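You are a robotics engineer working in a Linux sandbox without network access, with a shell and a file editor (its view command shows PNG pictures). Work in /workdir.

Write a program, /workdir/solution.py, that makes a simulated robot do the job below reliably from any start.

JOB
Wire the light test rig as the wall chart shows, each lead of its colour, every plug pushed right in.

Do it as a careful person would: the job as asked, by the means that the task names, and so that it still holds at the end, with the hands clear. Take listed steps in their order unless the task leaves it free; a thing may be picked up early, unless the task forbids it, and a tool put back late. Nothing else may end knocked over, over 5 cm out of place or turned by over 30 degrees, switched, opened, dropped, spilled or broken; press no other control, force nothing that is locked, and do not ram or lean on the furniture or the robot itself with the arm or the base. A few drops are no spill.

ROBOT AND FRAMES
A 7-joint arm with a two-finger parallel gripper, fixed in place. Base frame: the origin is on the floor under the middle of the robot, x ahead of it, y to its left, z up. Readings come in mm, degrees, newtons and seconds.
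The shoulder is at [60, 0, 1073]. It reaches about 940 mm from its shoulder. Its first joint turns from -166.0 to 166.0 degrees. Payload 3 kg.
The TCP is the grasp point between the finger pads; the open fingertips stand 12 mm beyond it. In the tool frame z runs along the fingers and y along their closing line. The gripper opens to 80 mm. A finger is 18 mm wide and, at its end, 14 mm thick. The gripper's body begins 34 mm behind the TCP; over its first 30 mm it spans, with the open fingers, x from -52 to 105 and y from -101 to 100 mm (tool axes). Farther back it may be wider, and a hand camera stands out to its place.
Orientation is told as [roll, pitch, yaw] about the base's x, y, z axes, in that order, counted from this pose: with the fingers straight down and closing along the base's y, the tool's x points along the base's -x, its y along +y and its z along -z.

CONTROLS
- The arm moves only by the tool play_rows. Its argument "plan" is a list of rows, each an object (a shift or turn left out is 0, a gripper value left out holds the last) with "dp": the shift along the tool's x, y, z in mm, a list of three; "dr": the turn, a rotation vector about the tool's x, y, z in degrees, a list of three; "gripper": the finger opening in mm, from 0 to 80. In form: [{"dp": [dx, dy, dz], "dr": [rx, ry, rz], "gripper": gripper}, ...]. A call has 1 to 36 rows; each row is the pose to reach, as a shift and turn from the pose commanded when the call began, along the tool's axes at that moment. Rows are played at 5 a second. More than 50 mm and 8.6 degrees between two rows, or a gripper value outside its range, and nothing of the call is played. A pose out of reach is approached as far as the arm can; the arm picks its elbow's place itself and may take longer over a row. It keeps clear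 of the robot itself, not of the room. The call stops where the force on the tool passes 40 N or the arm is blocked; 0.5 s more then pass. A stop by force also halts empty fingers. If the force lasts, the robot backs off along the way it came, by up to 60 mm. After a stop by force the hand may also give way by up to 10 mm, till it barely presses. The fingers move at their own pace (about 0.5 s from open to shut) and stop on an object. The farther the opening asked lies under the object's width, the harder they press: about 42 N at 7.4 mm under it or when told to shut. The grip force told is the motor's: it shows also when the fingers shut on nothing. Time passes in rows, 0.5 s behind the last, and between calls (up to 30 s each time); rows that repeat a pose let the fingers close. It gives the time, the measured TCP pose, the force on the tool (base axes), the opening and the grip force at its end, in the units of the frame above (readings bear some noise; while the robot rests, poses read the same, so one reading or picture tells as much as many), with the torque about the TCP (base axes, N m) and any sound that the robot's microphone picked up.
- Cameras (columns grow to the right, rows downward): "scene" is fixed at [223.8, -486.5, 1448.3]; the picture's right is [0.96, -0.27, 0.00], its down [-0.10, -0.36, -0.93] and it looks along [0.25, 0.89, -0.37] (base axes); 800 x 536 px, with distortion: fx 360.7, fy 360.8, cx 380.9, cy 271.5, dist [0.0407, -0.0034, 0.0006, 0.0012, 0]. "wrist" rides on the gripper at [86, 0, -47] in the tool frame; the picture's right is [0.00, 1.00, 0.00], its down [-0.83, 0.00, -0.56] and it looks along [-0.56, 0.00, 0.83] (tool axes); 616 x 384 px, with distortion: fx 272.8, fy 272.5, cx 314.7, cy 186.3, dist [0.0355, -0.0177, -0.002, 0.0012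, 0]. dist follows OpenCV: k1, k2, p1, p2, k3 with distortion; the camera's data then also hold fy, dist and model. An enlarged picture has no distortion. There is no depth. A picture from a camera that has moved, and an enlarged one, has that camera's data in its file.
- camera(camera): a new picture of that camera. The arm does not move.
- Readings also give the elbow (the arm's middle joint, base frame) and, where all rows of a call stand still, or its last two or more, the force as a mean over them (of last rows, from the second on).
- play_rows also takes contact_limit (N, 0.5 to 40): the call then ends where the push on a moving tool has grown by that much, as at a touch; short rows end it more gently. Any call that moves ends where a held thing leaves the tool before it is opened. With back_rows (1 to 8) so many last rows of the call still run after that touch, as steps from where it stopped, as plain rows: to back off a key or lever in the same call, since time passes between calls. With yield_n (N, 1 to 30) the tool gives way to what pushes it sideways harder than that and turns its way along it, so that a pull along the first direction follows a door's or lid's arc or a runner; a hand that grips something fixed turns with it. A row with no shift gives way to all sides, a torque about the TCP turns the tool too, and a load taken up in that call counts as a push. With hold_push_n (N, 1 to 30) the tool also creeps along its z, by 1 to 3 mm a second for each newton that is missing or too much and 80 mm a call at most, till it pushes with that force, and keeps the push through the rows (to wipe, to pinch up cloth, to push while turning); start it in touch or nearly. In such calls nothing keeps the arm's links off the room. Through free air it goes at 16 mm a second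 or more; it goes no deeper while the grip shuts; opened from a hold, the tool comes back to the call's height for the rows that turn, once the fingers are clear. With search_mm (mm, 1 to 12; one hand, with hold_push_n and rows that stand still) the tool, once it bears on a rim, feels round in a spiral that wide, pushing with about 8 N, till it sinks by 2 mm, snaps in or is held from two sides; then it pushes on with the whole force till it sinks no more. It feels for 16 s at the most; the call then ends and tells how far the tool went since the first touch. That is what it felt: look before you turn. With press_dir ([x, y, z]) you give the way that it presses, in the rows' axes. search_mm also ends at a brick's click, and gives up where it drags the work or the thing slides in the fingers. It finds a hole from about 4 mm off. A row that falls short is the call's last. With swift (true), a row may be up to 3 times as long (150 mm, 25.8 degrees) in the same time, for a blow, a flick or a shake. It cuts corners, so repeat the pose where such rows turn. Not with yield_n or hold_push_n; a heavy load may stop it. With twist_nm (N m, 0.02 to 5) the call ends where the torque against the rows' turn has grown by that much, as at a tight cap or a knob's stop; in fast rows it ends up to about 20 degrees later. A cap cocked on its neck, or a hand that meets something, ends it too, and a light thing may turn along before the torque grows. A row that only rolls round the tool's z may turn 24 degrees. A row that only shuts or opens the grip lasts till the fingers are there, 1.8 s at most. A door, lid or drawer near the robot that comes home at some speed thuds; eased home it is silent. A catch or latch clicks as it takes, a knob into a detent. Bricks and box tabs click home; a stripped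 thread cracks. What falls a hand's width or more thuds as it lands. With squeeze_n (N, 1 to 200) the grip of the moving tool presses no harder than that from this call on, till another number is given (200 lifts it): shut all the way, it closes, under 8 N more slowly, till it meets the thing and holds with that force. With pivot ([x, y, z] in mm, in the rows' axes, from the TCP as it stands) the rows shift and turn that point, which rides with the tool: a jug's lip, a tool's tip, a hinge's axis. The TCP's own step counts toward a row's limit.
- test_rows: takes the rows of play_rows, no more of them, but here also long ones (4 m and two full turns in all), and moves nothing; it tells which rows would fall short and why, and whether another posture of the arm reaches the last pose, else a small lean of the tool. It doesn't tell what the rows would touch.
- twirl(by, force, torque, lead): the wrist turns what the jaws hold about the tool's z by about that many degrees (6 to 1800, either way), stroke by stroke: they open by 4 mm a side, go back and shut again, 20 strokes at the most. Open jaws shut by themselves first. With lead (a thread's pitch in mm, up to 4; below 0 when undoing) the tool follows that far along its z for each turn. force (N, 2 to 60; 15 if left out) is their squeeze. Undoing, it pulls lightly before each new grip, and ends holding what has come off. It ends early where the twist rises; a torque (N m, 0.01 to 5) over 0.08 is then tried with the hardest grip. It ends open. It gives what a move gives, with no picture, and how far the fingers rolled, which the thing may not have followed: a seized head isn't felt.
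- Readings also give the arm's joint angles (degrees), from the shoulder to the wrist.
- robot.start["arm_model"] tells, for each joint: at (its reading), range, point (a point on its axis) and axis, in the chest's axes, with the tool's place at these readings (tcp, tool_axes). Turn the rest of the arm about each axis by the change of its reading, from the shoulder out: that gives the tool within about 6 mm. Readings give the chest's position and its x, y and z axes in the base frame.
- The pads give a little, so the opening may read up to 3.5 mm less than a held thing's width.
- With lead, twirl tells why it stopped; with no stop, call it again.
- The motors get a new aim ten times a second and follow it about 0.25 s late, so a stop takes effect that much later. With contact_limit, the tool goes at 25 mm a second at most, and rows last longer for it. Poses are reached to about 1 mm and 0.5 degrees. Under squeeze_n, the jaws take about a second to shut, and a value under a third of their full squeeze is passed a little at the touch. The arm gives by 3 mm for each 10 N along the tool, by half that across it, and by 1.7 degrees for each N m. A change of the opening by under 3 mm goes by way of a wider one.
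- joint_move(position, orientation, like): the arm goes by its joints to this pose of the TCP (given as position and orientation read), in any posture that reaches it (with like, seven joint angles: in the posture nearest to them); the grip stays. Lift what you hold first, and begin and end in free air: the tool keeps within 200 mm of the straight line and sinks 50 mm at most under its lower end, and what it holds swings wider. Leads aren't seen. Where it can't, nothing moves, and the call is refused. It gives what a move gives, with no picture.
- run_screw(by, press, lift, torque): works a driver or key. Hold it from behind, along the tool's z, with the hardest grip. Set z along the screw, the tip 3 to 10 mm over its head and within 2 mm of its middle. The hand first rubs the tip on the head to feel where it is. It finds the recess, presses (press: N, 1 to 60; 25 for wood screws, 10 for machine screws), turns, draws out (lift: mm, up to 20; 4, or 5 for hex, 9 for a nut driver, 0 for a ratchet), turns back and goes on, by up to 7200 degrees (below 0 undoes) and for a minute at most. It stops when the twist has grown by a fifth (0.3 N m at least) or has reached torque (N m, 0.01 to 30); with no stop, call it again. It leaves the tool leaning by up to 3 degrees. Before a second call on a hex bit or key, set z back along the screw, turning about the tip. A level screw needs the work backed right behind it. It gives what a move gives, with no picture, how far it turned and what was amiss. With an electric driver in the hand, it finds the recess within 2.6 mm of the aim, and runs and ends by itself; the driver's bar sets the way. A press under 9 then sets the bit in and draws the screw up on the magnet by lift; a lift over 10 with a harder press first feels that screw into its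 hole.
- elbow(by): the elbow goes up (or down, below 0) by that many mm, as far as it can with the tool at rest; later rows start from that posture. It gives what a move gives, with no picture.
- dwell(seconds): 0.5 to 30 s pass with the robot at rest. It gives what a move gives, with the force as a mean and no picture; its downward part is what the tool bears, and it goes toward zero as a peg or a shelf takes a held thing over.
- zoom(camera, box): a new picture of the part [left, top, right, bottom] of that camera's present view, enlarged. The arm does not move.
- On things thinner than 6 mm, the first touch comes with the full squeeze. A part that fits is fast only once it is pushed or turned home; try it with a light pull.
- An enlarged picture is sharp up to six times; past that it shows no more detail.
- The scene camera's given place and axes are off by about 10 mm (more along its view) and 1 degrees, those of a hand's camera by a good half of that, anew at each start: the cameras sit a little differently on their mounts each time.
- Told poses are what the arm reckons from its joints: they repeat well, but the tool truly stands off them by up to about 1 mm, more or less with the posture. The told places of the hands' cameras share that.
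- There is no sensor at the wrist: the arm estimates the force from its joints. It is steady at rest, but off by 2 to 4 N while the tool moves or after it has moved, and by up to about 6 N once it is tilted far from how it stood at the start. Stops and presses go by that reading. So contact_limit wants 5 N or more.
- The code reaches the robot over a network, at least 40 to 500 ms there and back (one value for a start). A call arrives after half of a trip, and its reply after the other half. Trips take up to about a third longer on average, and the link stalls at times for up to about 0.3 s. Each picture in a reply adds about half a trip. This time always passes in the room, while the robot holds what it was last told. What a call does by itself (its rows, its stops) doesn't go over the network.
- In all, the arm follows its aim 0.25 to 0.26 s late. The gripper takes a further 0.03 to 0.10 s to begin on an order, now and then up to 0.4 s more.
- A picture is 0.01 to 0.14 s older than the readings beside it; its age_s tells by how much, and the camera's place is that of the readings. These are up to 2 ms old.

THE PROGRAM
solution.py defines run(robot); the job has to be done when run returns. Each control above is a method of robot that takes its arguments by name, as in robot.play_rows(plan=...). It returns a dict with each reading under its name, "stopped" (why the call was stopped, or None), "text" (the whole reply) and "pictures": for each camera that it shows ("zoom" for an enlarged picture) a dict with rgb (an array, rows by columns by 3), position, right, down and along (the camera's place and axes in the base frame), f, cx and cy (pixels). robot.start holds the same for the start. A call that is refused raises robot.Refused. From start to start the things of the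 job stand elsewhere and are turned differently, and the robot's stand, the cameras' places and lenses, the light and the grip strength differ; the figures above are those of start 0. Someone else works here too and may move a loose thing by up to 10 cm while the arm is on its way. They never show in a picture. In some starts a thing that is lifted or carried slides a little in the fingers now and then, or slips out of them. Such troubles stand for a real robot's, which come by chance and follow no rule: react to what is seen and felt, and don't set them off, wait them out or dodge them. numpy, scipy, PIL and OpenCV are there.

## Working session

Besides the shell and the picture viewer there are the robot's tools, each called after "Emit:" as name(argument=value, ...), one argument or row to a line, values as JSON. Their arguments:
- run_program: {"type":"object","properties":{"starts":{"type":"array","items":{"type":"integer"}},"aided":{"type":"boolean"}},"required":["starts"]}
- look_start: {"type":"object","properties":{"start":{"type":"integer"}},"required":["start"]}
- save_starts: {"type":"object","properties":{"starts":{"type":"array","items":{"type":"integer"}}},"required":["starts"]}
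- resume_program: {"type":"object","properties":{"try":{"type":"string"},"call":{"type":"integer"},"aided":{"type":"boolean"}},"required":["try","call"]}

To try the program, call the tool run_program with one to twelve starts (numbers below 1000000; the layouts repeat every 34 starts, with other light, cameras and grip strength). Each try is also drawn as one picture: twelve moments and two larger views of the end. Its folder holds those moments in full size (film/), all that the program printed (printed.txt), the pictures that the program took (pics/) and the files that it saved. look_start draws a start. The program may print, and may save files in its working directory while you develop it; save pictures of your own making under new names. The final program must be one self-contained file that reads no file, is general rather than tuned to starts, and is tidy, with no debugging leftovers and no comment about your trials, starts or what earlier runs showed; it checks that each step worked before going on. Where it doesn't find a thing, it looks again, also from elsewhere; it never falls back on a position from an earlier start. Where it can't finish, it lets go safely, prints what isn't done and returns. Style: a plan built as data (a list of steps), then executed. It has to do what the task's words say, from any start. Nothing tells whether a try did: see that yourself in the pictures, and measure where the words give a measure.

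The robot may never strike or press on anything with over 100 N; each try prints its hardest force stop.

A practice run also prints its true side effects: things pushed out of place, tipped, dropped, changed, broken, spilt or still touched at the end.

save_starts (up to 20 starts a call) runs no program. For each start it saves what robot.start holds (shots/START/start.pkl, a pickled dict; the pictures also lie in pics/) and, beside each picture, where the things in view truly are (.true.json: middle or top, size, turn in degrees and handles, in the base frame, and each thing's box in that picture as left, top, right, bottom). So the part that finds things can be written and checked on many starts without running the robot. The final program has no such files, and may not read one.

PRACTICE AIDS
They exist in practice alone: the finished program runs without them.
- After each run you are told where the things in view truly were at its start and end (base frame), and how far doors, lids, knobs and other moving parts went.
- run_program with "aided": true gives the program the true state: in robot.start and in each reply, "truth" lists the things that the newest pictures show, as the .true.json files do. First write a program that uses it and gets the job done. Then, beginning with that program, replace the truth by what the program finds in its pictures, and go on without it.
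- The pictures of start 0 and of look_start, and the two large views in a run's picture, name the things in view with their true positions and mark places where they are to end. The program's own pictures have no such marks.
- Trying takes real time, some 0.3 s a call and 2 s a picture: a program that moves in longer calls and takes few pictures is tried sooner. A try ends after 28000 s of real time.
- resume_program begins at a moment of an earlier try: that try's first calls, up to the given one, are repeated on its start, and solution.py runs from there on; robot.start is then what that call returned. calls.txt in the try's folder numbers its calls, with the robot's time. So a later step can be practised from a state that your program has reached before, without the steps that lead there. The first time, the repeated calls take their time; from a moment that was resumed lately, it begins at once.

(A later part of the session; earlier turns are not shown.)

Emit:
run_program(
  starts=[0,2,6,7,12,15,16,23,26,33],
)

```text
start 0: the program ran to its end; ended at 44 s after 24 calls; force stops 0; side effects: none; picture: runs/007_start0/film.png
truly, at the start (base frame, mm): black test lead middle [169.0, 650.0, 743.0]; black barrel plug middle [76.0, 613.0, 747.0], turned 127.0 degrees; black barrel plug middle [107.0, 572.0, 747.0], turned 127.0 degrees; black test lead middle [231.0, 480.0, 743.0]; black barrel plug middle [165.0, 406.0, 747.0], turned 154.0 degrees; black barrel plug middle [211.0, 383.0, 747.0], turned 154.0 degrees; green test lead middle [515.0, 388.0, 743.0]; green barrel plug middle [455.0, 318.0, 747.0], turned 147.0 degrees; green barrel plug middle [499.0, 290.0, 747.0], turned 147.0 degrees; blue test lead middle [621.0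, 272.0, 743.0]; blue barrel plug middle [555.0, 258.0, 747.0], turned 112.0 degrees; blue barrel plug middle [575.0, 210.0, 747.0], turned 112.0 degrees; red test lead middle [360.0, 502.0, 743.0]; red barrel plug middle [259.0, 439.0, 747.0], turned 165.0 degrees; red barrel plug middle [309.0, 426.0, 747.0], turned 165.0 degrees
truly, at the end (base frame, mm): black test lead middle [169.0, 650.0, 743.0]; black barrel plug middle [76.0, 613.0, 747.0], turned 127.0 degrees; black barrel plug middle [107.0, 572.0, 747.0], turned 127.0 degrees; black test lead middle [231.0, 480.0, 743.0]; black barrel plug middle [165.0, 406.0, 747.0], turned 154.0 degrees; black barrel plug middle [211.0, 383.0, 747.0], turned 154.0 degrees; green test lead middle [515.0, 388.0, 743.0]; green barrel plug middle [455.0, 318.0, 747.0], turned 147.0 degrees; green barrel plug middle [499.0, 290.0, 747.0], turned 147.0 degrees; blue test lead middle [621.0, 272.0, 743.0]; blue barrel plug middle [555.0, 258.0, 747.0], turned 112.0 degrees; blue barrel plug middle [575.0, 210.0, 747.0], turned 112.0 degrees; red test lead middle [360.0, 502.0, 743.0]; red barrel plug middle [259.0, 439.0, 747.0], turned 165.0 degrees; red barrel plug middle [309.0, 426.0, 747.0], turned 165.0 degrees
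7 7 5 6 5 6 {'supply OUT': -340.0, 'dimmer IN': -255.9, 'dimmer OUT': -203.8, 'splitter IN': -132.0, 'splitter A': -88.0, 'splitter B': -44.0, 'splitter C': 0.1, 'red IN': 92.0, 'green IN': 186.9, 'blue IN': 281.8}
Frame(origin=array([459.4497574 , 500.47742019, 739.99441988]), heading=np.float64(44.99234663427085)) [ 4.95 -0.56 -5.9   0.62  0.18 -0.41] 0.13707902550640186

start 2: the program ran to its end; ended at 36 s after 24 calls; force stops 0; side effects: none; picture: runs/007_start2/film.png
truly, at the start (base frame, mm): black test lead middle [190.0, 591.0, 743.0]; black barrel plug middle [90.0, 589.0, 747.0], turned 106.0 degrees; black barrel plug middle [105.0, 539.0, 747.0], turned 106.0 degrees; black test lead middle [299.0, 453.0, 743.0]; black barrel plug middle [200.0, 447.0, 747.0], turned 108.0 degrees; black barrel plug middle [216.0, 398.0, 747.0], turned 108.0 degrees; green test lead middle [512.0, 390.0, 743.0]; green barrel plug middle [438.0, 352.0, 747.0], turned 125.0 degrees; green barrel plug middle [468.0, 309.0, 747.0], turned 125.0 degrees; blue test lead middle [536.0, 228.0, 743.0]; blue barrel plug middle [485.0, 119.0, 747.0], turned 168.0 degrees; blue barrel plug middle [536.0, 108.0, 747.0], turned 168.0 degrees; red test lead middle [373.0, 489.0, 743.0]; red barrel plug middle [306.0, 391.0, 747.0], turned 159.0 degrees; red barrel plug middle [354.0, 372.0, 747.0], turned 159.0 degrees; blue t-shirt middle [685.0, 25.0, 788.0], its own corners (two of the hem, then the upper outer ends) [[613.0, 86.0, 748.0], [706.0, 31.0, 746.0], [537.0, -10.0, 756.0], [679.0, 116.0, 745.0]], the middle of its top edge [741.0, -76.0, 748.0], 12% lying open
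truly, at the end (base frame, mm): black test lead middle [190.0, 591.0, 743.0]; black barrel plug middle [90.0, 589.0, 747.0], turned 106.0 degrees; black barrel plug middle [105.0, 539.0, 747.0], turned 106.0 degrees; black test lead middle [299.0, 453.0, 743.0]; black barrel plug middle [200.0, 447.0, 747.0], turned 108.0 degrees; black barrel plug middle [216.0, 398.0, 747.0], turned 108.0 degrees; green test lead middle [512.0, 390.0, 743.0]; green barrel plug middle [438.0, 352.0, 747.0], turned 125.0 degrees; green barrel plug middle [468.0, 309.0, 747.0], turned 125.0 degrees; blue test lead middle [536.0, 228.0, 743.0]; blue barrel plug middle [485.0, 119.0, 747.0], turned 168.0 degrees; blue barrel plug middle [536.0, 108.0, 747.0], turned 168.0 degrees; red test lead middle [373.0, 489.0, 743.0]; red barrel plug middle [306.0, 391.0, 747.0], turned 159.0 degrees; red barrel plug middle [354.0, 372.0, 747.0], turned 159.0 degrees
7 7 6 7 6 6 {'supply OUT': -340.0, 'dimmer IN': -255.9, 'dimmer OUT': -203.9, 'splitter IN': -132.0, 'splitter A': -88.0, 'splitter B': -43.9, 'splitter C': -0.0, 'red IN': 92.1, 'green IN': 186.9, 'blue IN': 281.8}
Frame(origin=array([459.97716123, 500.69622851, 739.99636819]), heading=np.float64(44.97733095545276)) [ 1.38  3.78  6.75  0.72 -0.38 -0.1 ] 0.10052516062081501

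start 6: the program ran to its end; ended at 34 s after 24 calls; force stops 0; side effects: none; picture: runs/007_start6/film.png
truly, at the start (base frame, mm): black test lead middle [705.0, 401.0, 743.0]; black barrel plug middle [610.0, 371.0, 747.0], turned 123.0 degrees; black barrel plug middle [638.0, 327.0, 747.0], turned 123.0 degrees; black test lead middle [721.0, 245.0, 743.0]; black barrel plug middle [629.0, 274.0, 747.0], turned 87.0 degrees; black barrel plug middle [626.0, 223.0, 747.0], turned 87.0 degrees; green test lead middle [705.0, -50.0, 743.0]; green barrel plug middle [595.0, -44.0, 747.0], turned 84.0 degrees; green barrel plug middle [590.0, -95.0, 747.0], turned 84.0 degrees; blue test lead middle [739.0, -176.0, 743.0]; blue barrel plug middle [670.0, -140.0, 747.0], turned 65.0 degrees; blue barrel plug middle [648.0, -187.0, 747.0], turned 65.0 degrees; red test lead middle [641.0, 69.0, 743.0]; red barrel plug middle [552.0, 151.0, 747.0], turned 59.0 degrees; red barrel plug middle [526.0, 106.0, 747.0], turned 59.0 degrees
truly, at the end (base frame, mm): black test lead middle [705.0, 401.0, 743.0]; black barrel plug middle [610.0, 371.0, 747.0], turned 123.0 degrees; black barrel plug middle [638.0, 327.0, 747.0], turned 123.0 degrees; black test lead middle [721.0, 245.0, 743.0]; black barrel plug middle [629.0, 274.0, 747.0], turned 87.0 degrees; black barrel plug middle [626.0, 223.0, 747.0], turned 87.0 degrees; green test lead middle [705.0, -50.0, 743.0]; green barrel plug middle [595.0, -44.0, 747.0], turned 84.0 degrees; green barrel plug middle [590.0, -95.0, 747.0], turned 84.0 degrees; blue test lead middle [739.0, -176.0, 743.0]; blue barrel plug middle [670.0, -140.0, 747.0], turned 65.0 degrees; blue barrel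 plug middle [648.0, -187.0, 747.0], turned 65.0 degrees; red test lead middle [641.0, 69.0, 743.0]; red barrel plug middle [552.0, 151.0, 747.0], turned 59.0 degrees; red barrel plug middle [526.0, 106.0, 747.0], turned 59.0 degrees
7 7 5 6 6 6 {'supply OUT': -340.0, 'dimmer IN': -256.1, 'dimmer OUT': -204.2, 'splitter IN': -132.1, 'splitter A': -88.0, 'splitter B': -44.0, 'splitter C': -0.0, 'red IN': 92.2, 'green IN': 187.2, 'blue IN': 282.1}
Frame(origin=array([779.13019563,  79.06633905, 739.9937434 ]), heading=np.float64(0.019206821410089933)) [ 2.77  2.25 -3.93  0.18  0.24 -0.5 ] 0.16790923622763956

start 7: the program ran to its end; ended at 35 s after 24 calls; force stops 0; side effects: none; picture: runs/007_start7/film.png
truly, at the start (base frame, mm): black test lead middle [223.0, 745.0, 744.0]; black barrel plug middle [137.0, 696.0, 747.0], turned 135.0 degrees; black barrel plug middle [173.0, 659.0, 747.0], turned 135.0 degrees; black test lead middle [188.0, 673.0, 743.0]; black barrel plug middle [147.0, 582.0, 747.0], turned 171.0 degrees; black barrel plug middle [199.0, 574.0, 747.0], turned 171.0 degrees; green test lead middle [548.0, 345.0, 743.0]; green barrel plug middle [427.0, 350.0, 747.0], turned 100.0 degrees; green barrel plug middle [436.0, 299.0, 747.0], turned 100.0 degrees; blue test lead middle [682.0, 340.0, 744.0]; blue barrel plug middle [619.0, 252.0, 747.0], turned 169.0 degrees; blue barrel plug middle [669.0, 242.0, 747.0], turned 169.0 degrees; red test lead middle [327.0, 552.0, 743.0]; red barrel plug middle [240.0, 468.0, 747.0], turned 146.0 degrees; red barrel plug middle [283.0, 439.0, 747.0], turned 146.0 degrees
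truly, at the end (base frame, mm): black test lead middle [223.0, 745.0, 744.0]; black barrel plug middle [137.0, 696.0, 747.0], turned 135.0 degrees; black barrel plug middle [173.0, 659.0, 747.0], turned 135.0 degrees; black test lead middle [188.0, 673.0, 743.0]; black barrel plug middle [147.0, 582.0, 747.0], turned 171.0 degrees; black barrel plug middle [199.0, 574.0, 747.0], turned 171.0 degrees; green test lead middle [548.0, 345.0, 743.0]; green barrel plug middle [427.0, 350.0, 747.0], turned 100.0 degrees; green barrel plug middle [436.0, 299.0, 747.0], turned 100.0 degrees; blue test lead middle [682.0, 340.0, 744.0]; blue barrel plug middle [619.0, 252.0, 747.0], turned 169.0 degrees; blue barrel plug middle [669.0, 242.0, 747.0], turned 169.0 degrees; red test lead middle [327.0, 552.0, 743.0]; red barrel plug middle [240.0, 468.0, 747.0], turned 146.0 degrees; red barrel plug middle [283.0, 439.0, 747.0], turned 146.0 degrees
7 7 6 5 6 6 {'supply OUT': -340.0, 'dimmer IN': -256.2, 'dimmer OUT': -204.2, 'splitter IN': -132.1, 'splitter A': -88.1, 'splitter B': -44.1, 'splitter C': 0.0, 'red IN': 92.1, 'green IN': 187.3, 'blue IN': 282.3}
Frame(origin=array([530.44909737, 573.0740554 , 739.99784616]), heading=np.float64(45.006098814947265)) [-1.46 -2.47 15.04  0.6   0.44  0.37] 0.1662638945527878

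start 12: the program ran to its end; ended at 38 s after 24 calls; force stops 0; side effects: none; picture: runs/007_start12/film.png
truly, at the start (base frame, mm): black test lead middle [237.0, 633.0, 743.0]; black barrel plug middle [143.0, 598.0, 747.0], turned 125.0 degrees; black barrel plug middle [173.0, 556.0, 747.0], turned 125.0 degrees; black test lead middle [311.0, 592.0, 744.0]; black barrel plug middle [237.0, 540.0, 747.0], turned 146.0 degrees; black barrel plug middle [280.0, 511.0, 747.0], turned 146.0 degrees; green test lead middle [502.0, 381.0, 743.0]; green barrel plug middle [428.0, 304.0, 747.0], turned 159.0 degrees; green barrel plug middle [476.0, 285.0, 747.0], turned 159.0 degrees; blue test lead middle [598.0, 269.0, 743.0]; blue barrel plug middle [519.0, 197.0, 747.0], turned 135.0 degrees; blue barrel plug middle [556.0, 161.0, 747.0], turned 135.0 degrees; red test lead middle [406.0, 486.0, 743.0]; red barrel plug middle [333.0, 443.0, 747.0], turned 120.0 degrees; red barrel plug middle [359.0, 398.0, 747.0], turned 120.0 degrees
truly, at the end (base frame, mm): black test lead middle [237.0, 633.0, 743.0]; black barrel plug middle [143.0, 598.0, 747.0], turned 125.0 degrees; black barrel plug middle [173.0, 556.0, 747.0], turned 125.0 degrees; black test lead middle [311.0, 592.0, 744.0]; black barrel plug middle [237.0, 540.0, 747.0], turned 146.0 degrees; green test lead middle [502.0, 381.0, 743.0]; blue test lead middle [598.0, 269.0, 743.0]; red test lead middle [406.0, 486.0, 743.0]
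7 7 6 6 6 6 {'supply OUT': -340.0, 'dimmer IN': -255.9, 'dimmer OUT': -203.9, 'splitter IN': -132.0, 'splitter A': -87.9, 'splitter B': -43.9, 'splitter C': 0.1, 'red IN': 92.0, 'green IN': 186.8, 'blue IN': 281.7}
Frame(origin=array([460.51057164, 501.29646134, 739.99495789]), heading=np.float64(44.97659395863838)) [-0.96  0.41 -3.36  1.19  0.22 -0.22] 0.12935895358641353

start 15: the program ran to its end; ended at 40 s after 24 calls; force stops 0; side effects: none; picture: runs/007_start15/film.png
truly, at the start (base frame, mm): black test lead middle [77.0, 709.0, 743.0]; black barrel plug middle [13.0, 633.0, 747.0], turned 155.0 degrees; black barrel plug middle [60.0, 611.0, 747.0], turned 155.0 degrees; black test lead middle [231.0, 582.0, 743.0]; black barrel plug middle [132.0, 568.0, 747.0], turned 113.0 degrees; black barrel plug middle [153.0, 521.0, 747.0], turned 113.0 degrees; green test lead middle [356.0, 456.0, 743.0]; green barrel plug middle [297.0, 351.0, 747.0], turned 163.0 degrees; green barrel plug middle [346.0, 336.0, 747.0], turned 163.0 degrees; blue test lead middle [505.0, 230.0, 743.0]; blue barrel plug middle [386.0, 228.0, 747.0], turned 100.0 degrees; blue barrel plug middle [395.0, 177.0, 747.0], turned 100.0 degrees; red test lead middle [279.0, 626.0, 774.0]; red barrel plug middle [236.0, 527.0, 747.0], turned 160.0 degrees; red barrel plug middle [284.0, 509.0, 747.0], turned 160.0 degrees
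truly, at the end (base frame, mm): black test lead middle [77.0, 709.0, 743.0]; black barrel plug middle [13.0, 633.0, 747.0], turned 155.0 degrees; black barrel plug middle [60.0, 611.0, 747.0], turned 155.0 degrees; black test lead middle [231.0, 582.0, 743.0]; black barrel plug middle [132.0, 568.0, 747.0], turned 113.0 degrees; black barrel plug middle [153.0, 521.0, 747.0], turned 113.0 degrees; green test lead middle [356.0, 456.0, 743.0]; green barrel plug middle [297.0, 351.0, 747.0], turned 163.0 degrees; green barrel plug middle [346.0, 336.0, 747.0], turned 163.0 degrees; blue test lead middle [505.0, 230.0, 743.0]; blue barrel plug middle [386.0, 228.0, 747.0], turned 100.0 degrees; blue barrel plug middle [395.0, 177.0, 747.0], turned 100.0 degrees; red test lead middle [279.0, 626.0, 774.0]; red barrel plug middle [236.0, 527.0, 747.0], turned 160.0 degrees; red barrel plug middle [284.0, 509.0, 747.0], turned 160.0 degrees
7 6 5 5 6 6 {'supply OUT': -340.0, 'dimmer IN': -255.9, 'dimmer OUT': -204.0, 'splitter IN': -132.0, 'splitter A': -87.8, 'splitter B': -44.1, 'splitter C': -0.0, 'red IN': 91.9, 'green IN': 186.9, 'blue IN': 282.0}
Frame(origin=array([389.45950953, 572.4273136 , 739.99414474]), heading=np.float64(45.022792073289345)) [ 5.11  1.78  5.32 -0.2  -0.33 -0.59] 0.1759245867532687

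start 16: the program ran to its end; ended at 36 s after 24 calls; force stops 0; side effects: none; picture: runs/007_start16/film.png
truly, at the start (base frame, mm): black test lead middle [184.0, 601.0, 743.0]; black barrel plug middle [140.0, 512.0, 747.0], turned 169.0 degrees; black barrel plug middle [191.0, 502.0, 747.0], turned 169.0 degrees; black test lead middle [244.0, 481.0, 745.0]; black barrel plug middle [158.0, 431.0, 747.0], turned 134.0 degrees; black barrel plug middle [193.0, 396.0, 747.0], turned 136.0 degrees; green test lead middle [470.0, 195.0, 743.0]; green barrel plug middle [356.0, 153.0, 747.0], turned 123.0 degrees; green barrel plug middle [384.0, 110.0, 747.0], turned 123.0 degrees; blue test lead middle [585.0, 231.0, 743.0]; blue barrel plug middle [495.0, 175.0, 747.0], turned 171.0 degrees; blue barrel plug middle [546.0, 167.0, 747.0], turned 171.0 degrees; red test lead middle [297.0, 452.0, 743.0]; red barrel plug middle [222.0, 357.0, 747.0], turned 154.0 degrees; red barrel plug middle [269.0, 334.0, 747.0], turned 153.0 degrees
truly, at the end (base frame, mm): black test lead middle [184.0, 601.0, 743.0]; black barrel plug middle [140.0, 512.0, 747.0], turned 169.0 degrees; black barrel plug middle [191.0, 502.0, 747.0], turned 169.0 degrees; black test lead middle [244.0, 481.0, 745.0]; black barrel plug middle [158.0, 431.0, 747.0], turned 134.0 degrees; black barrel plug middle [193.0, 396.0, 747.0], turned 136.0 degrees; green test lead middle [470.0, 195.0, 743.0]; green barrel plug middle [356.0, 153.0, 747.0], turned 123.0 degrees; green barrel plug middle [384.0, 110.0, 747.0], turned 123.0 degrees; blue test lead middle [585.0, 231.0, 743.0]; blue barrel plug middle [495.0, 175.0, 747.0], turned 171.0 degrees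; blue barrel plug middle [546.0, 167.0, 747.0], turned 171.0 degrees; red test lead middle [297.0, 452.0, 743.0]; red barrel plug middle [222.0, 357.0, 747.0], turned 154.0 degrees; red barrel plug middle [269.0, 334.0, 747.0], turned 153.0 degrees
7 7 5 6 5 6 {'supply OUT': -340.0, 'dimmer IN': -256.0, 'dimmer OUT': -204.1, 'splitter IN': -132.0, 'splitter A': -88.0, 'splitter B': -44.0, 'splitter C': -0.0, 'red IN': 92.0, 'green IN': 187.1, 'blue IN': 282.0}
Frame(origin=array([460.1684182 , 430.21994871, 739.99267245]), heading=np.float64(44.983271646426246)) [-0.48  2.59  0.03  0.05 -0.56  0.34] 0.18130406330958426

start 23: the program ran to its end; ended at 33 s after 24 calls; force stops 0; side effects: none; picture: runs/007_start23/film.png
truly, at the start (base frame, mm): black test lead middle [149.0, 648.0, 746.0]; black barrel plug middle [52.0, 648.0, 747.0], turned 111.0 degrees; black barrel plug middle [63.0, 589.0, 748.0], turned 108.0 degrees; black test lead middle [161.0, 656.0, 743.0]; black barrel plug middle [115.0, 567.0, 747.0], turned 168.0 degrees; black barrel plug middle [166.0, 558.0, 747.0], turned 166.0 degrees; green test lead middle [382.0, 422.0, 743.0]; green barrel plug middle [289.0, 345.0, 747.0], turned 139.0 degrees; green barrel plug middle [327.0, 313.0, 747.0], turned 149.0 degrees; blue test lead middle [469.0, 400.0, 743.0]; blue barrel plug middle [425.0, 287.0, 747.0], turned 170.0 degrees; blue barrel plug middle [476.0, 279.0, 747.0], turned 172.0 degrees; red test lead middle [279.0, 512.0, 743.0]; red barrel plug middle [179.0, 444.0, 747.0], turned 137.0 degrees; red barrel plug middle [217.0, 409.0, 747.0], turned 137.0 degrees
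truly, at the end (base frame, mm): black test lead middle [149.0, 648.0, 746.0]; black barrel plug middle [52.0, 648.0, 747.0], turned 111.0 degrees; black barrel plug middle [63.0, 589.0, 748.0], turned 108.0 degrees; black test lead middle [161.0, 656.0, 743.0]; black barrel plug middle [115.0, 567.0, 747.0], turned 168.0 degrees; black barrel plug middle [166.0, 558.0, 747.0], turned 166.0 degrees; green test lead middle [382.0, 422.0, 743.0]; green barrel plug middle [289.0, 345.0, 747.0], turned 139.0 degrees; green barrel plug middle [327.0, 313.0, 747.0], turned 149.0 degrees; blue test lead middle [469.0, 400.0, 743.0]; blue barrel plug middle [425.0, 287.0, 747.0], turned 170.0 degrees; blue barrel plug middle [476.0, 279.0, 747.0], turned 172.0 degrees; red test lead middle [279.0, 512.0, 743.0]; red barrel plug middle [179.0, 444.0, 747.0], turned 137.0 degrees; red barrel plug middle [217.0, 409.0, 747.0], turned 137.0 degrees
7 7 6 7 6 6 {'supply OUT': -340.0, 'dimmer IN': -256.3, 'dimmer OUT': -204.2, 'splitter IN': -132.1, 'splitter A': -88.1, 'splitter B': -44.1, 'splitter C': 0.1, 'red IN': 92.0, 'green IN': 187.3, 'blue IN': 282.5}
Frame(origin=array([460.54305445, 572.61823278, 739.98676105]), heading=np.float64(44.977155790392786)) [ 4.15 -0.14  5.23  0.44 -0.07 -0.28] 0.26719730728696756

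start 26: the program ran to its end; ended at 36 s after 24 calls; force stops 0; side effects: none; picture: runs/007_start26/film.png
truly, at the start (base frame, mm): black test lead middle [188.0, 641.0, 743.0]; black barrel plug middle [102.0, 590.0, 747.0], turned 136.0 degrees; black barrel plug middle [139.0, 554.0, 747.0], turned 136.0 degrees; black test lead middle [415.0, 608.0, 743.0]; black barrel plug middle [315.0, 619.0, 747.0], turned 99.0 degrees; black barrel plug middle [325.0, 568.0, 747.0], turned 99.0 degrees; green test lead middle [613.0, 429.0, 743.0]; green barrel plug middle [550.0, 365.0, 747.0], turned 171.0 degrees; green barrel plug middle [601.0, 357.0, 747.0], turned 171.0 degrees; blue test lead middle [656.0, 243.0, 743.0]; blue barrel plug middle [588.0, 143.0, 747.0], turned 158.0 degrees; blue barrel plug middle [636.0, 124.0, 747.0], turned 158.0 degrees; red test lead middle [476.0, 537.0, 743.0]; red barrel plug middle [373.0, 485.0, 747.0], turned 169.0 degrees; red barrel plug middle [424.0, 475.0, 747.0], turned 169.0 degrees
truly, at the end (base frame, mm): black test lead middle [188.0, 641.0, 743.0]; black barrel plug middle [102.0, 590.0, 747.0], turned 136.0 degrees; black barrel plug middle [139.0, 554.0, 747.0], turned 136.0 degrees; black test lead middle [415.0, 608.0, 743.0]; black barrel plug middle [315.0, 619.0, 747.0], turned 99.0 degrees; black barrel plug middle [325.0, 568.0, 747.0], turned 99.0 degrees; green test lead middle [613.0, 429.0, 743.0]; green barrel plug middle [550.0, 365.0, 747.0], turned 171.0 degrees; green barrel plug middle [601.0, 357.0, 747.0], turned 171.0 degrees; blue test lead middle [656.0, 243.0, 743.0]; blue barrel plug middle [588.0, 143.0, 747.0], turned 158.0 degrees; blue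 barrel plug middle [636.0, 124.0, 747.0], turned 158.0 degrees; red test lead middle [476.0, 537.0, 743.0]; red barrel plug middle [373.0, 485.0, 747.0], turned 169.0 degrees; red barrel plug middle [424.0, 475.0, 747.0], turned 169.0 degrees
7 7 6 6 5 6 {'supply OUT': -340.0, 'dimmer IN': -256.0, 'dimmer OUT': -204.0, 'splitter IN': -132.0, 'splitter A': -88.0, 'splitter B': -43.9, 'splitter C': 0.1, 'red IN': 92.0, 'green IN': 186.9, 'blue IN': 281.9}
Frame(origin=array([565.97684253, 537.28770755, 739.99559456]), heading=np.float64(45.01786715586249)) [ 2.   -2.06 -9.29  0.06  0.14 -0.51] 0.09864739706660437

start 33: the program ran to its end; ended at 37 s after 24 calls; force stops 0; side effects: none; picture: runs/007_start33/film.png
truly, at the start (base frame, mm): black test lead middle [731.0, 369.0, 743.0]; black barrel plug middle [648.0, 379.0, 747.0], turned 85.0 degrees; black barrel plug middle [643.0, 328.0, 747.0], turned 85.0 degrees; black test lead middle [666.0, 301.0, 743.0]; black barrel plug middle [563.0, 311.0, 747.0], turned 125.0 degrees; black barrel plug middle [592.0, 269.0, 747.0], turned 125.0 degrees; green test lead middle [719.0, -42.0, 743.0]; green barrel plug middle [619.0, -27.0, 747.0], turned 80.0 degrees; green barrel plug middle [610.0, -78.0, 747.0], turned 80.0 degrees; blue test lead middle [704.0, -165.0, 743.0]; blue barrel plug middle [586.0, -126.0, 747.0], turned 98.0 degrees; blue barrel plug middle [594.0, -177.0, 747.0], turned 98.0 degrees; red test lead middle [731.0, 113.0, 743.0]; red barrel plug middle [641.0, 152.0, 747.0], turned 86.0 degrees; red barrel plug middle [638.0, 100.0, 747.0], turned 86.0 degrees
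truly, at the end (base frame, mm): black test lead middle [731.0, 369.0, 743.0]; black barrel plug middle [648.0, 379.0, 747.0], turned 85.0 degrees; black barrel plug middle [643.0, 328.0, 747.0], turned 85.0 degrees; black test lead middle [666.0, 301.0, 743.0]; black barrel plug middle [563.0, 311.0, 747.0], turned 125.0 degrees; black barrel plug middle [592.0, 269.0, 747.0], turned 125.0 degrees; green test lead middle [719.0, -42.0, 743.0]; green barrel plug middle [619.0, -27.0, 747.0], turned 80.0 degrees; green barrel plug middle [610.0, -78.0, 747.0], turned 80.0 degrees; blue test lead middle [704.0, -165.0, 743.0]; blue barrel plug middle [586.0, -126.0, 747.0], turned 98.0 degrees; blue barrel plug middle [594.0, -177.0, 747.0], turned 98.0 degrees; red test lead middle [731.0, 113.0, 743.0]; red barrel plug middle [641.0, 152.0, 747.0], turned 86.0 degrees; red barrel plug middle [638.0, 100.0, 747.0], turned 86.0 degrees
6 7 6 6 6 6 {'supply OUT': -340.0, 'dimmer IN': -256.0, 'dimmer OUT': -204.1, 'splitter IN': -132.1, 'splitter A': -88.1, 'splitter B': -44.0, 'splitter C': -0.1, 'red IN': 92.1, 'green IN': 187.0, 'blue IN': 282.3}
Frame(origin=array([779.77467982,  80.18878011, 739.99958913]), heading=np.float64(0.006909693404384808)) [-4.47 -2.23 -2.21 -0.3   0.38  0.07] 0.11311019040739545
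```

```bash
cd /workdir; ls; ls src dev runs; cat src/00_head.py src/10_arm.py
```

```text
dev
pics
runs
shots
solution.py
src
start0
tmp
dev:
base.py
cam.py
ex1.py
ex2.py
ex3.py
ex4.py
kin.py
lib.py
mont.py

runs:
003_start4
004_start4
005_start4
006_start0
006_start1
006_start4
007_start0
007_start12
007_start15
007_start16
007_start2
007_start23
007_start26
007_start33
007_start6
007_start7

src:
00_head.py
10_arm.py
20_view.py
30_rig.py
"""Wire the light test rig as its wall chart shows.

Lengths are in mm and angles in degrees. The rig frame has s along the row of boxes (to the
right), n toward the wall (0 at the boxes' fronts) and z up from the bench. A heading is the way
that a plug's tip, or the hand camera's view, points when seen from above.
"""
import itertools
from dataclasses import dataclass, field

import cv2
import numpy as np
from scipy import ndimage, optimize, sparse
from scipy.sparse.csgraph import dijkstra
from scipy.spatial.transform import Rotation

UP = np.array([0.0, 0.0, 1.0])
COLOURS = ("red", "green", "blue", "black")

# The rig's build: places of the sockets along s, and the spans of its boxes.
SOCKETS = {"supply OUT": -340.0, "dimmer IN": -256.0, "dimmer OUT": -204.0, "splitter IN": -132.0,
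           "splitter A": -88.0, "splitter B": -44.0, "splitter C": 0.0,
           "red IN": 92.0, "green IN": 187.0, "blue IN": 282.0}
SOCKET_Z = 42.0
BOX_DEPTH, BOX_HEIGHT = 80.0, 76.0
USUAL_BENCH_HEIGHT = 740.0


class Trouble(Exception):
    """A step did not work."""


def bearing(heading):
    return np.array([np.cos(np.radians(heading)), np.sin(np.radians(heading)), 0.0])


def heading_of(vector):
    return float(np.degrees(np.arctan2(vector[1], vector[0])))


def wrap(angle):
    return (angle + 180.0) % 360.0 - 180.0


def unit(vector):
    return vector / np.linalg.norm(vector, axis=-1, keepdims=True)


def disc(radius):
    reach = int(np.ceil(radius))
    y, x = np.mgrid[-reach:reach + 1, -reach:reach + 1]
    return (np.hypot(x, y) <= radius).astype(np.uint8)


def corners(low, high):
    return np.array(list(itertools.product(*zip(low, high))), float)


@dataclass
class Frame:
    """An upright frame: s to the right of its heading, n along it, z up."""
    origin: np.ndarray
    heading: float

    @property
    def axes(self):
        return np.array([bearing(self.heading - 90), bearing(self.heading), UP])

    def world(self, s, n, z):
        return self.origin + np.stack(np.broadcast_arrays(s, n, z), -1) @ self.axes

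    def local(self, points):
        return (np.asarray(points) - self.origin) @ self.axes.T


# ---------------------------------------------------------------- the arm

TOOL_DOWN = np.diag([-1.0, 1.0, -1.0])


@dataclass
class Pose:
    """A pose of the hand. With a lean above 0 the fingers point ahead and the camera is low.

    The heading is not wrapped, so that the difference of two poses tells which way to turn.
    """
    place: np.ndarray
    heading: float
    lean: float = 0.0

    @property
    def axes(self):
        return Rotation.from_euler("ZY", [self.heading, -self.lean], degrees=True).as_matrix() @ TOOL_DOWN

    def shifted(self, by):
        return Pose(self.place + by, self.heading, self.lean)

    def toward(self, other, step=40.0, turn=7.0):
        """The poses on the straight way to another one."""
        shift, swing, tilt = other.place - self.place, other.heading - self.heading, other.lean - self.lean
        count = int(np.ceil(max(np.linalg.norm(shift) / step, np.hypot(swing, tilt) / turn, 1)))
        return [Pose(self.place + shift * t, self.heading + swing * t, self.lean + tilt * t)
                for t in np.arange(1, count + 1) / count]


class Arm:
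    """Moves the hand through poses and keeps the newest readings."""

    def __init__(self, robot):
        self.robot = robot
        model = robot.start["arm_model"]
        self.shoulder = np.array(robot.start["chest position"]) + model["point"][0]
        self.joint_range = np.array(model["range"])
        self.take(robot.start)

    def take(self, reply):
        self.reply = reply
        self.joints = np.array(reply["joint angles"], float)
        self.width = float(reply["gripper_width"])
        self.force = np.array(reply.get("mean force", reply["ft_force"]), float)
        self.axes = Rotation.from_euler("xyz", reply["orientation"], degrees=True).as_matrix() @ TOOL_DOWN
        place, ahead = np.array(reply["position"], float), heading_of(self.axes[:, 1]) - 90
        wound = self.azimuth(place) - self.joints[4] * np.cos(np.radians(self.joints[5])) - self.joints[6]
        lean = np.degrees(np.arctan2(self.axes[:, 2] @ bearing(ahead), -self.axes[2, 2]))
        self.pose = Pose(place, wound + wrap(ahead - wound), float(lean))
        return reply

    def azimuth(self, place):
        return heading_of(place - self.shoulder)

    def rows(self, poses):
        return [{"dp": (self.axes.T @ (pose.place - self.pose.place)).tolist(),
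                 "dr": Rotation.from_matrix(self.axes.T @ pose.axes).as_rotvec(degrees=True).tolist()}
                for pose in poses]

    def play(self, rows, **options):
        return self.take(self.robot.play_rows(plan=rows, **options))

    def move(self, *waypoints, opening=None, step=40.0, turn=7.0, **options):
        """Go through the waypoints and settle; tells whether the last one was reached."""
        poses = []
        for before, after in zip((self.pose,) + waypoints, waypoints):
            poses += before.toward(after, step, turn)
        while poses:
            swing = np.cumsum(np.abs(np.diff([self.pose.heading] + [pose.heading for pose in poses])))
            count = min(34, int(np.sum(swing < 165)))
            part, poses = poses[:count], poses[count:]
            rows = self.rows(part if poses else part + part[-1:] * 2)
            if opening is not None:
                rows[0]["gripper"] = opening
            stopped = self.play(rows, **options)["stopped"]
            if stopped or np.linalg.norm(self.pose.place - part[-1].place) > 4 \
                    or abs(self.pose.heading - part[-1].heading) > 2.5:
                return False
        return True

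    def go(self, *waypoints, **options):
        if not self.move(*waypoints, **options):
            raise Trouble("the hand did not get where it was sent")

    def grip(self, opening):
        self.play([{"gripper": opening}] * 4)
        return self.width

    def raise_elbow(self):
        """Bring an elbow that has swung aside back over the arm."""
        aside = (np.array(self.reply["elbow"]) - self.shoulder) @ bearing(self.azimuth(self.pose.place) + 90)
        if abs(aside) > 70:
            self.take(self.robot.elbow(by=200))
```

```bash
cd /workdir; cat src/20_view.py src/30_rig.py; cat dev/lib.py dev/ex4.py
```

```text
# ---------------------------------------------------------------- pictures

class View:
    """A picture with its camera. `mount` corrects the camera's told place and axes."""

    def __init__(self, picture, mount=None, hand=None):
        self.rgb, self.hand = np.asarray(picture["rgb"]), hand
        self.told_place = np.array(picture["position"], float)
        self.told_axes = Rotation.from_matrix([picture["right"], picture["down"], picture["along"]]).as_matrix()
        self.focal = np.array([picture["f"], picture.get("fy", picture["f"])], float)
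        self.centre = np.array([picture["cx"], picture["cy"]], float)
        self.distortion = np.array(picture.get("dist", np.zeros(5)), float)
        self.correct(np.zeros(6) if mount is None else mount)

    def correct(self, mount):
        self.place = self.told_place + mount[:3] @ self.told_axes
        self.axes = Rotation.from_rotvec(mount[3:], degrees=True).as_matrix() @ self.told_axes

    def pixel(self, points):
        seen = (np.asarray(points, float) - self.place) @ self.axes.T
        x, y = np.moveaxis(np.clip(seen[..., :2] / np.maximum(seen[..., 2:], 1.0), -1.8, 1.8), -1, 0)
        k1, k2, p1, p2, k3 = self.distortion
        r = x * x + y * y
        gain = 1 + r * (k1 + r * (k2 + r * k3))
        bent = np.stack([x * gain + 2 * p1 * x * y + p2 * (r + 2 * x * x),
                         y * gain + 2 * p2 * x * y + p1 * (r + 2 * y * y)], -1)
        return bent * self.focal + self.centre

    def ray(self, pixels):
        bent = (np.asarray(pixels, float) - self.centre) / self.focal
        flat = cv2.undistortPoints(bent.reshape(-1, 1, 2), np.eye(3), self.distortion).reshape(bent.shape)
        return unit(np.concatenate([flat, np.ones_like(flat[..., :1])], -1) @ self.axes)

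    def at_height(self, pixels, height):
        ray = self.ray(pixels)
        return self.place + ray * ((height - self.place[2]) / ray[..., 2:])

    def sample(self, points, image=None):
        """The picture's values at a 2-D grid of points."""
        pixels = self.pixel(points).astype(np.float32)
        return cv2.remap(self.rgb if image is None else image, pixels[..., 0], pixels[..., 1], cv2.INTER_LINEAR)

    def outline(self, *solids):
        """A mask of the pixels that convex solids, given by their corners, cover."""
        mask = np.zeros(self.rgb.shape[:2], np.uint8)
        for solid in solids:
            cv2.fillConvexPoly(mask, cv2.convexHull(np.round(self.pixel(solid)).astype(np.int32)), 1)
        return mask

    def unhidden(self):
        """A mask of the pixels that the fingers leave free."""
        place, axes, width = self.hand
        finger = np.vstack([corners((-12, width / 2 - 3, -6), (12, width / 2 + 18, 16)),
                            corners((-13, width / 2 - 3, -45), (13, width / 2 + 32, -30))])
        mask = 1 - self.outline(*(place + finger * (1, side, 1) @ axes.T for side in (1, -1)))
        mask[[0, 1, -2, -1]] = mask[:, [0, 1, -2, -1]] = 0
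        return mask


class Eye:
    """The hand camera."""

    def __init__(self, arm):
        self.arm, self.mount = arm, np.zeros(6)
        self.lens = arm.robot.start["pictures"]["wrist"]
        view = View(self.lens)
        self.seat = arm.axes.T @ (view.place - arm.pose.place), view.axes @ arm.axes

    def view_of(self, picture):
        return View(picture, self.mount, (self.arm.pose.place, self.arm.axes, self.arm.width))

    def look(self):
        return self.view_of(self.arm.robot.camera(camera="wrist")["pictures"]["wrist"])

    def zoom(self, points):
        """An enlarged picture of the part of the view that holds the points."""
        right, down, along = self.seat[1] @ self.arm.axes.T
        place = self.arm.pose.place + self.arm.axes @ self.seat[0]
        now = self.view_of({**self.lens, "position": place, "right": right, "down": down, "along": along})
        size, pixels = np.array(now.rgb.shape[1::-1]), now.pixel(points)
        span = size * np.clip(np.max(np.ptp(pixels, axis=0) / size), 1 / 6, 1)
        low = np.clip((pixels.min(0) + pixels.max(0) - span) / 2, 0, size - span)
        box = [int(value) for value in (*low, *(low + span))]
        return self.view_of(self.arm.robot.zoom(camera="wrist", box=box)["pictures"]["zoom"])

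    def pose_for(self, place, heading, tilt):
        """The hand's pose that puts the camera there, looking `tilt` ahead of straight down."""
        along = self.seat[1][2]
        pose = Pose(place, heading, tilt - np.degrees(np.arctan2(-along[0], along[2])))
        return pose.shifted(-pose.axes @ self.seat[0])


def tints(rgb):
    """How purely red, green and blue each pixel is."""
    rgb = rgb.astype(np.float32)
    return np.stack([(rgb[..., i] - np.maximum(rgb[..., i - 1], rgb[..., i - 2])) / (rgb[..., i] + 15)
                     for i in range(3)], -1)


# ---------------------------------------------------------------- finding the rig

def rig_guesses(view, shoulder):
    """Rig frames that would explain a row of a red, a green and a blue lamp, best first."""
    tint, lamps = tints(cv2.GaussianBlur(view.rgb, (0, 0), 1)), []
    for i, least in enumerate((0.5, 0.25, 0.3)):
        mask = cv2.morphologyEx((tint[..., i] > least).astype(np.uint8), cv2.MORPH_OPEN, disc(2.9))
        _, _, stats, middles = cv2.connectedComponentsWithStats(mask)
        places = view.at_height(middles, USUAL_BENCH_HEIGHT + 60)
        depths = (places - view.place) @ view.axes[2]
        areas = stats[:, cv2.CC_STAT_AREA] * (depths / view.focal[0]) ** 2
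        lamps.append(places[1:][((depths > 0) & (areas > 1500) & (areas < 25000))[1:]])
    guesses = []
    for red, green, blue in itertools.product(*lamps):
        misfit = abs(np.linalg.norm(blue - red) - (SOCKETS["blue IN"] - SOCKETS["red IN"])) \
            + 2 * np.linalg.norm((red + blue) / 2 - green)
        middle = Frame((red + green + blue) / 3, heading_of(blue - red) + 90)
        rig = Frame(middle.world(-SOCKETS["green IN"], -BOX_DEPTH / 2, -60), middle.heading)
        s, n, _ = rig.local(shoulder)
        if misfit < 90 and abs(s) < 400 and -900 < n < -450:
            guesses.append((misfit + abs(s) / 10 + abs(n) / 10, rig))
    return [rig for _, rig in sorted(guesses, key=lambda guess: guess[0])]


def dark_discs(view, rig):
    """The pixels of the socket-sized dark discs on the boxes' fronts."""
    scale = 0.5
    along, up = np.meshgrid(np.arange(-420, 360, scale), np.arange(-5, 90, scale))
    points = rig.world(along, 0, up)
    shade = view.sample(points, view.rgb.max(2).astype(np.float32))
    smooth = cv2.GaussianBlur(shade, (0, 0), 1 / scale)
    around = cv2.erode(smooth, disc(7.5 / scale) - np.pad(disc(6 / scale), 3))
    contrast = (around - smooth) / (around + 10) * cv2.erode(view.sample(points, view.unhidden()), disc(8 / scale))
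    pixels = []
    for peak in zip(*np.nonzero((contrast > 0.2) & (contrast == cv2.dilate(contrast, disc(6 / scale))))):
        depth = around[peak] - smooth[peak]
        dark = np.clip((around[peak] - shade) / depth - 0.3, 0, 0.4) / 0.4
        dark *= np.hypot(along - along[peak], up - up[peak]) < 5
        if 15 < dark.sum() * scale ** 2 < 60:
            pixels.append(view.pixel(np.tensordot(dark, points, 2) / dark.sum()))
    return np.reshape(pixels, (-1, 2))


def socket_marks(view, rig, slack):
    """Name the dark discs by the sockets' spacing; they may lie `slack` off their due places."""
    pixels, built, best, marks = dark_discs(view, rig), np.array(list(SOCKETS.values())), 0, {}
    if len(pixels) < 2:
        return marks
    seen = rig.local(view.at_height(pixels, rig.origin[2] + SOCKET_Z)) @ (1, 1j, 0)
    for (i, j), (a, b) in itertools.product(itertools.permutations(range(len(seen)), 2),
                                            itertools.combinations(range(len(built)), 2)):
        stretch = (seen[j] - seen[i]) / (built[b] - built[a])
        due = seen[i] + stretch * (built - built[a])
        off = np.abs(due[:, None] - seen)
        found = (off.min(1) < 3) & (np.abs(due - built) < slack)
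        score = found.sum() - np.abs(due - built).mean() / (4 * slack)
        if abs(stretch - 1) < 0.15 and score > best:
            best = score
            marks = {name: pixels[k] for name, k, hit in zip(SOCKETS, off.argmin(1), found) if hit}
    return marks


def adjust(sightings, rig, mount, height_doubt):
    """Fit the rig's frame, its sockets' places and the camera's mount to all socket sightings."""
    names, built = list(SOCKETS), np.array(list(SOCKETS.values()))

    def unpack(x):
        return Frame(rig.origin + x[6:9], rig.heading + x[9]), built + x[10:]

    def misfit(x):
        frame, places = unpack(x)
        terms = [x[:3] / 20, x[3:6] / 2, [x[8] / height_doubt], [x[9] / 30], x[10:] / 2]
        for view, marks in sightings:
            view.correct(x[:6])
            for name, pixel in marks.items():
                point = frame.world(places[names.index(name)], 0, SOCKET_Z)
                terms.append((view.pixel(point) - pixel) / view.focal * np.linalg.norm(point - view.place))
        return np.concatenate(terms)

    fit = optimize.least_squares(misfit, np.r_[mount, np.zeros(4 + len(names))], loss="soft_l1", f_scale=0.7)
    frame, places = unpack(fit.x)
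    return frame, dict(zip(names, places)), fit.x[:6], float(np.sqrt(np.mean(misfit(fit.x)[8 + len(names):] ** 2)))


import glob, pickle, json, sys, os
import numpy as np
np.set_printoptions(suppress=True,linewidth=200,precision=2)
for _f in sorted(glob.glob('/workdir/src/*.py')): exec(compile(open(_f).read(),_f,'exec'))
def mkview(d):
    v=View.__new__(View); v.__dict__.update(d); return v
def data(run):
    D=pickle.load(open(glob.glob(f'/workdir/runs/{run}/**/data.pkl',recursive=True)[0],'rb')); return D
def save(name,im): cv2.imwrite('/workdir/tmp/'+name+'.png',np.ascontiguousarray(im[...,::-1]))
def grid(ims,cols):
    ims=list(ims)
    while len(ims)%cols: ims.append(np.zeros_like(ims[0]))
    return np.vstack([np.hstack(ims[i:i+cols]) for i in range(0,len(ims),cols)])
def run(robot):
    arm=Arm(robot); eye=Eye(arm)
    g=rig_guesses(View(robot.start['pictures']['scene']),arm.shoulder)+rig_guesses(View(robot.start['pictures']['wrist']),arm.shoulder)
    rig=g[0]
    def pr(t): pass
    arm.go(eye.pose_for(rig.world(187,-230,340),rig.heading,40)); pr('a')
    v=eye.look(); rig=rig_guesses(v,arm.shoulder)[0]
    S=[]
    for k,(s,n,z,h,t,slack) in enumerate([(120,-170,215,0,44,60),(-130,-170,215,0,44,25),(-290,-170,215,-40,42,20),(-100,-150,225,-40,25,15),(170,-150,225,40,25,15),(-60,-150,215,40,42,15)]):
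        arm.go(eye.pose_for(rig.world(s,n,z),rig.heading+h,t)); pr(k)
        v=eye.look(); m=socket_marks(v,rig,slack); S.append((v,m))
        rig,so,eye.mount,rms=adjust(S,Frame(np.r_[rig.origin[:2],740],rig.heading),eye.mount,5)
        print(len(m),end=" ")
    print({k:round(float(v),1) for k,v in so.items()})
    r2,so,m2,rms=adjust(S,Frame(np.r_[rig.origin[:2],740],rig.heading),eye.mount,.1); print(r2,m2.round(2),rms)
    rig=r2; eye.mount=m2
    views=[]
    for s in (-220,0,240):
        arm.go(eye.pose_for(rig.world(s,-190,320),rig.heading,8)); pr('s'); views.append(eye.look())
    arm.go(eye.pose_for(rig.world(330,-230,330),rig.heading-40,20)); pr('s'); views.append(eye.look())
    arm.go(eye.pose_for(rig.world(-60,-190,330),rig.heading,66)); pr('c'); views.append(eye.look())
    pickle.dump(dict(rig=(rig.origin,rig.heading),mount=eye.mount,so=so,views=[v.__dict__ for v in views],sight=[(v.__dict__,m) for v,m in S]),open('data.pkl','wb'))
```

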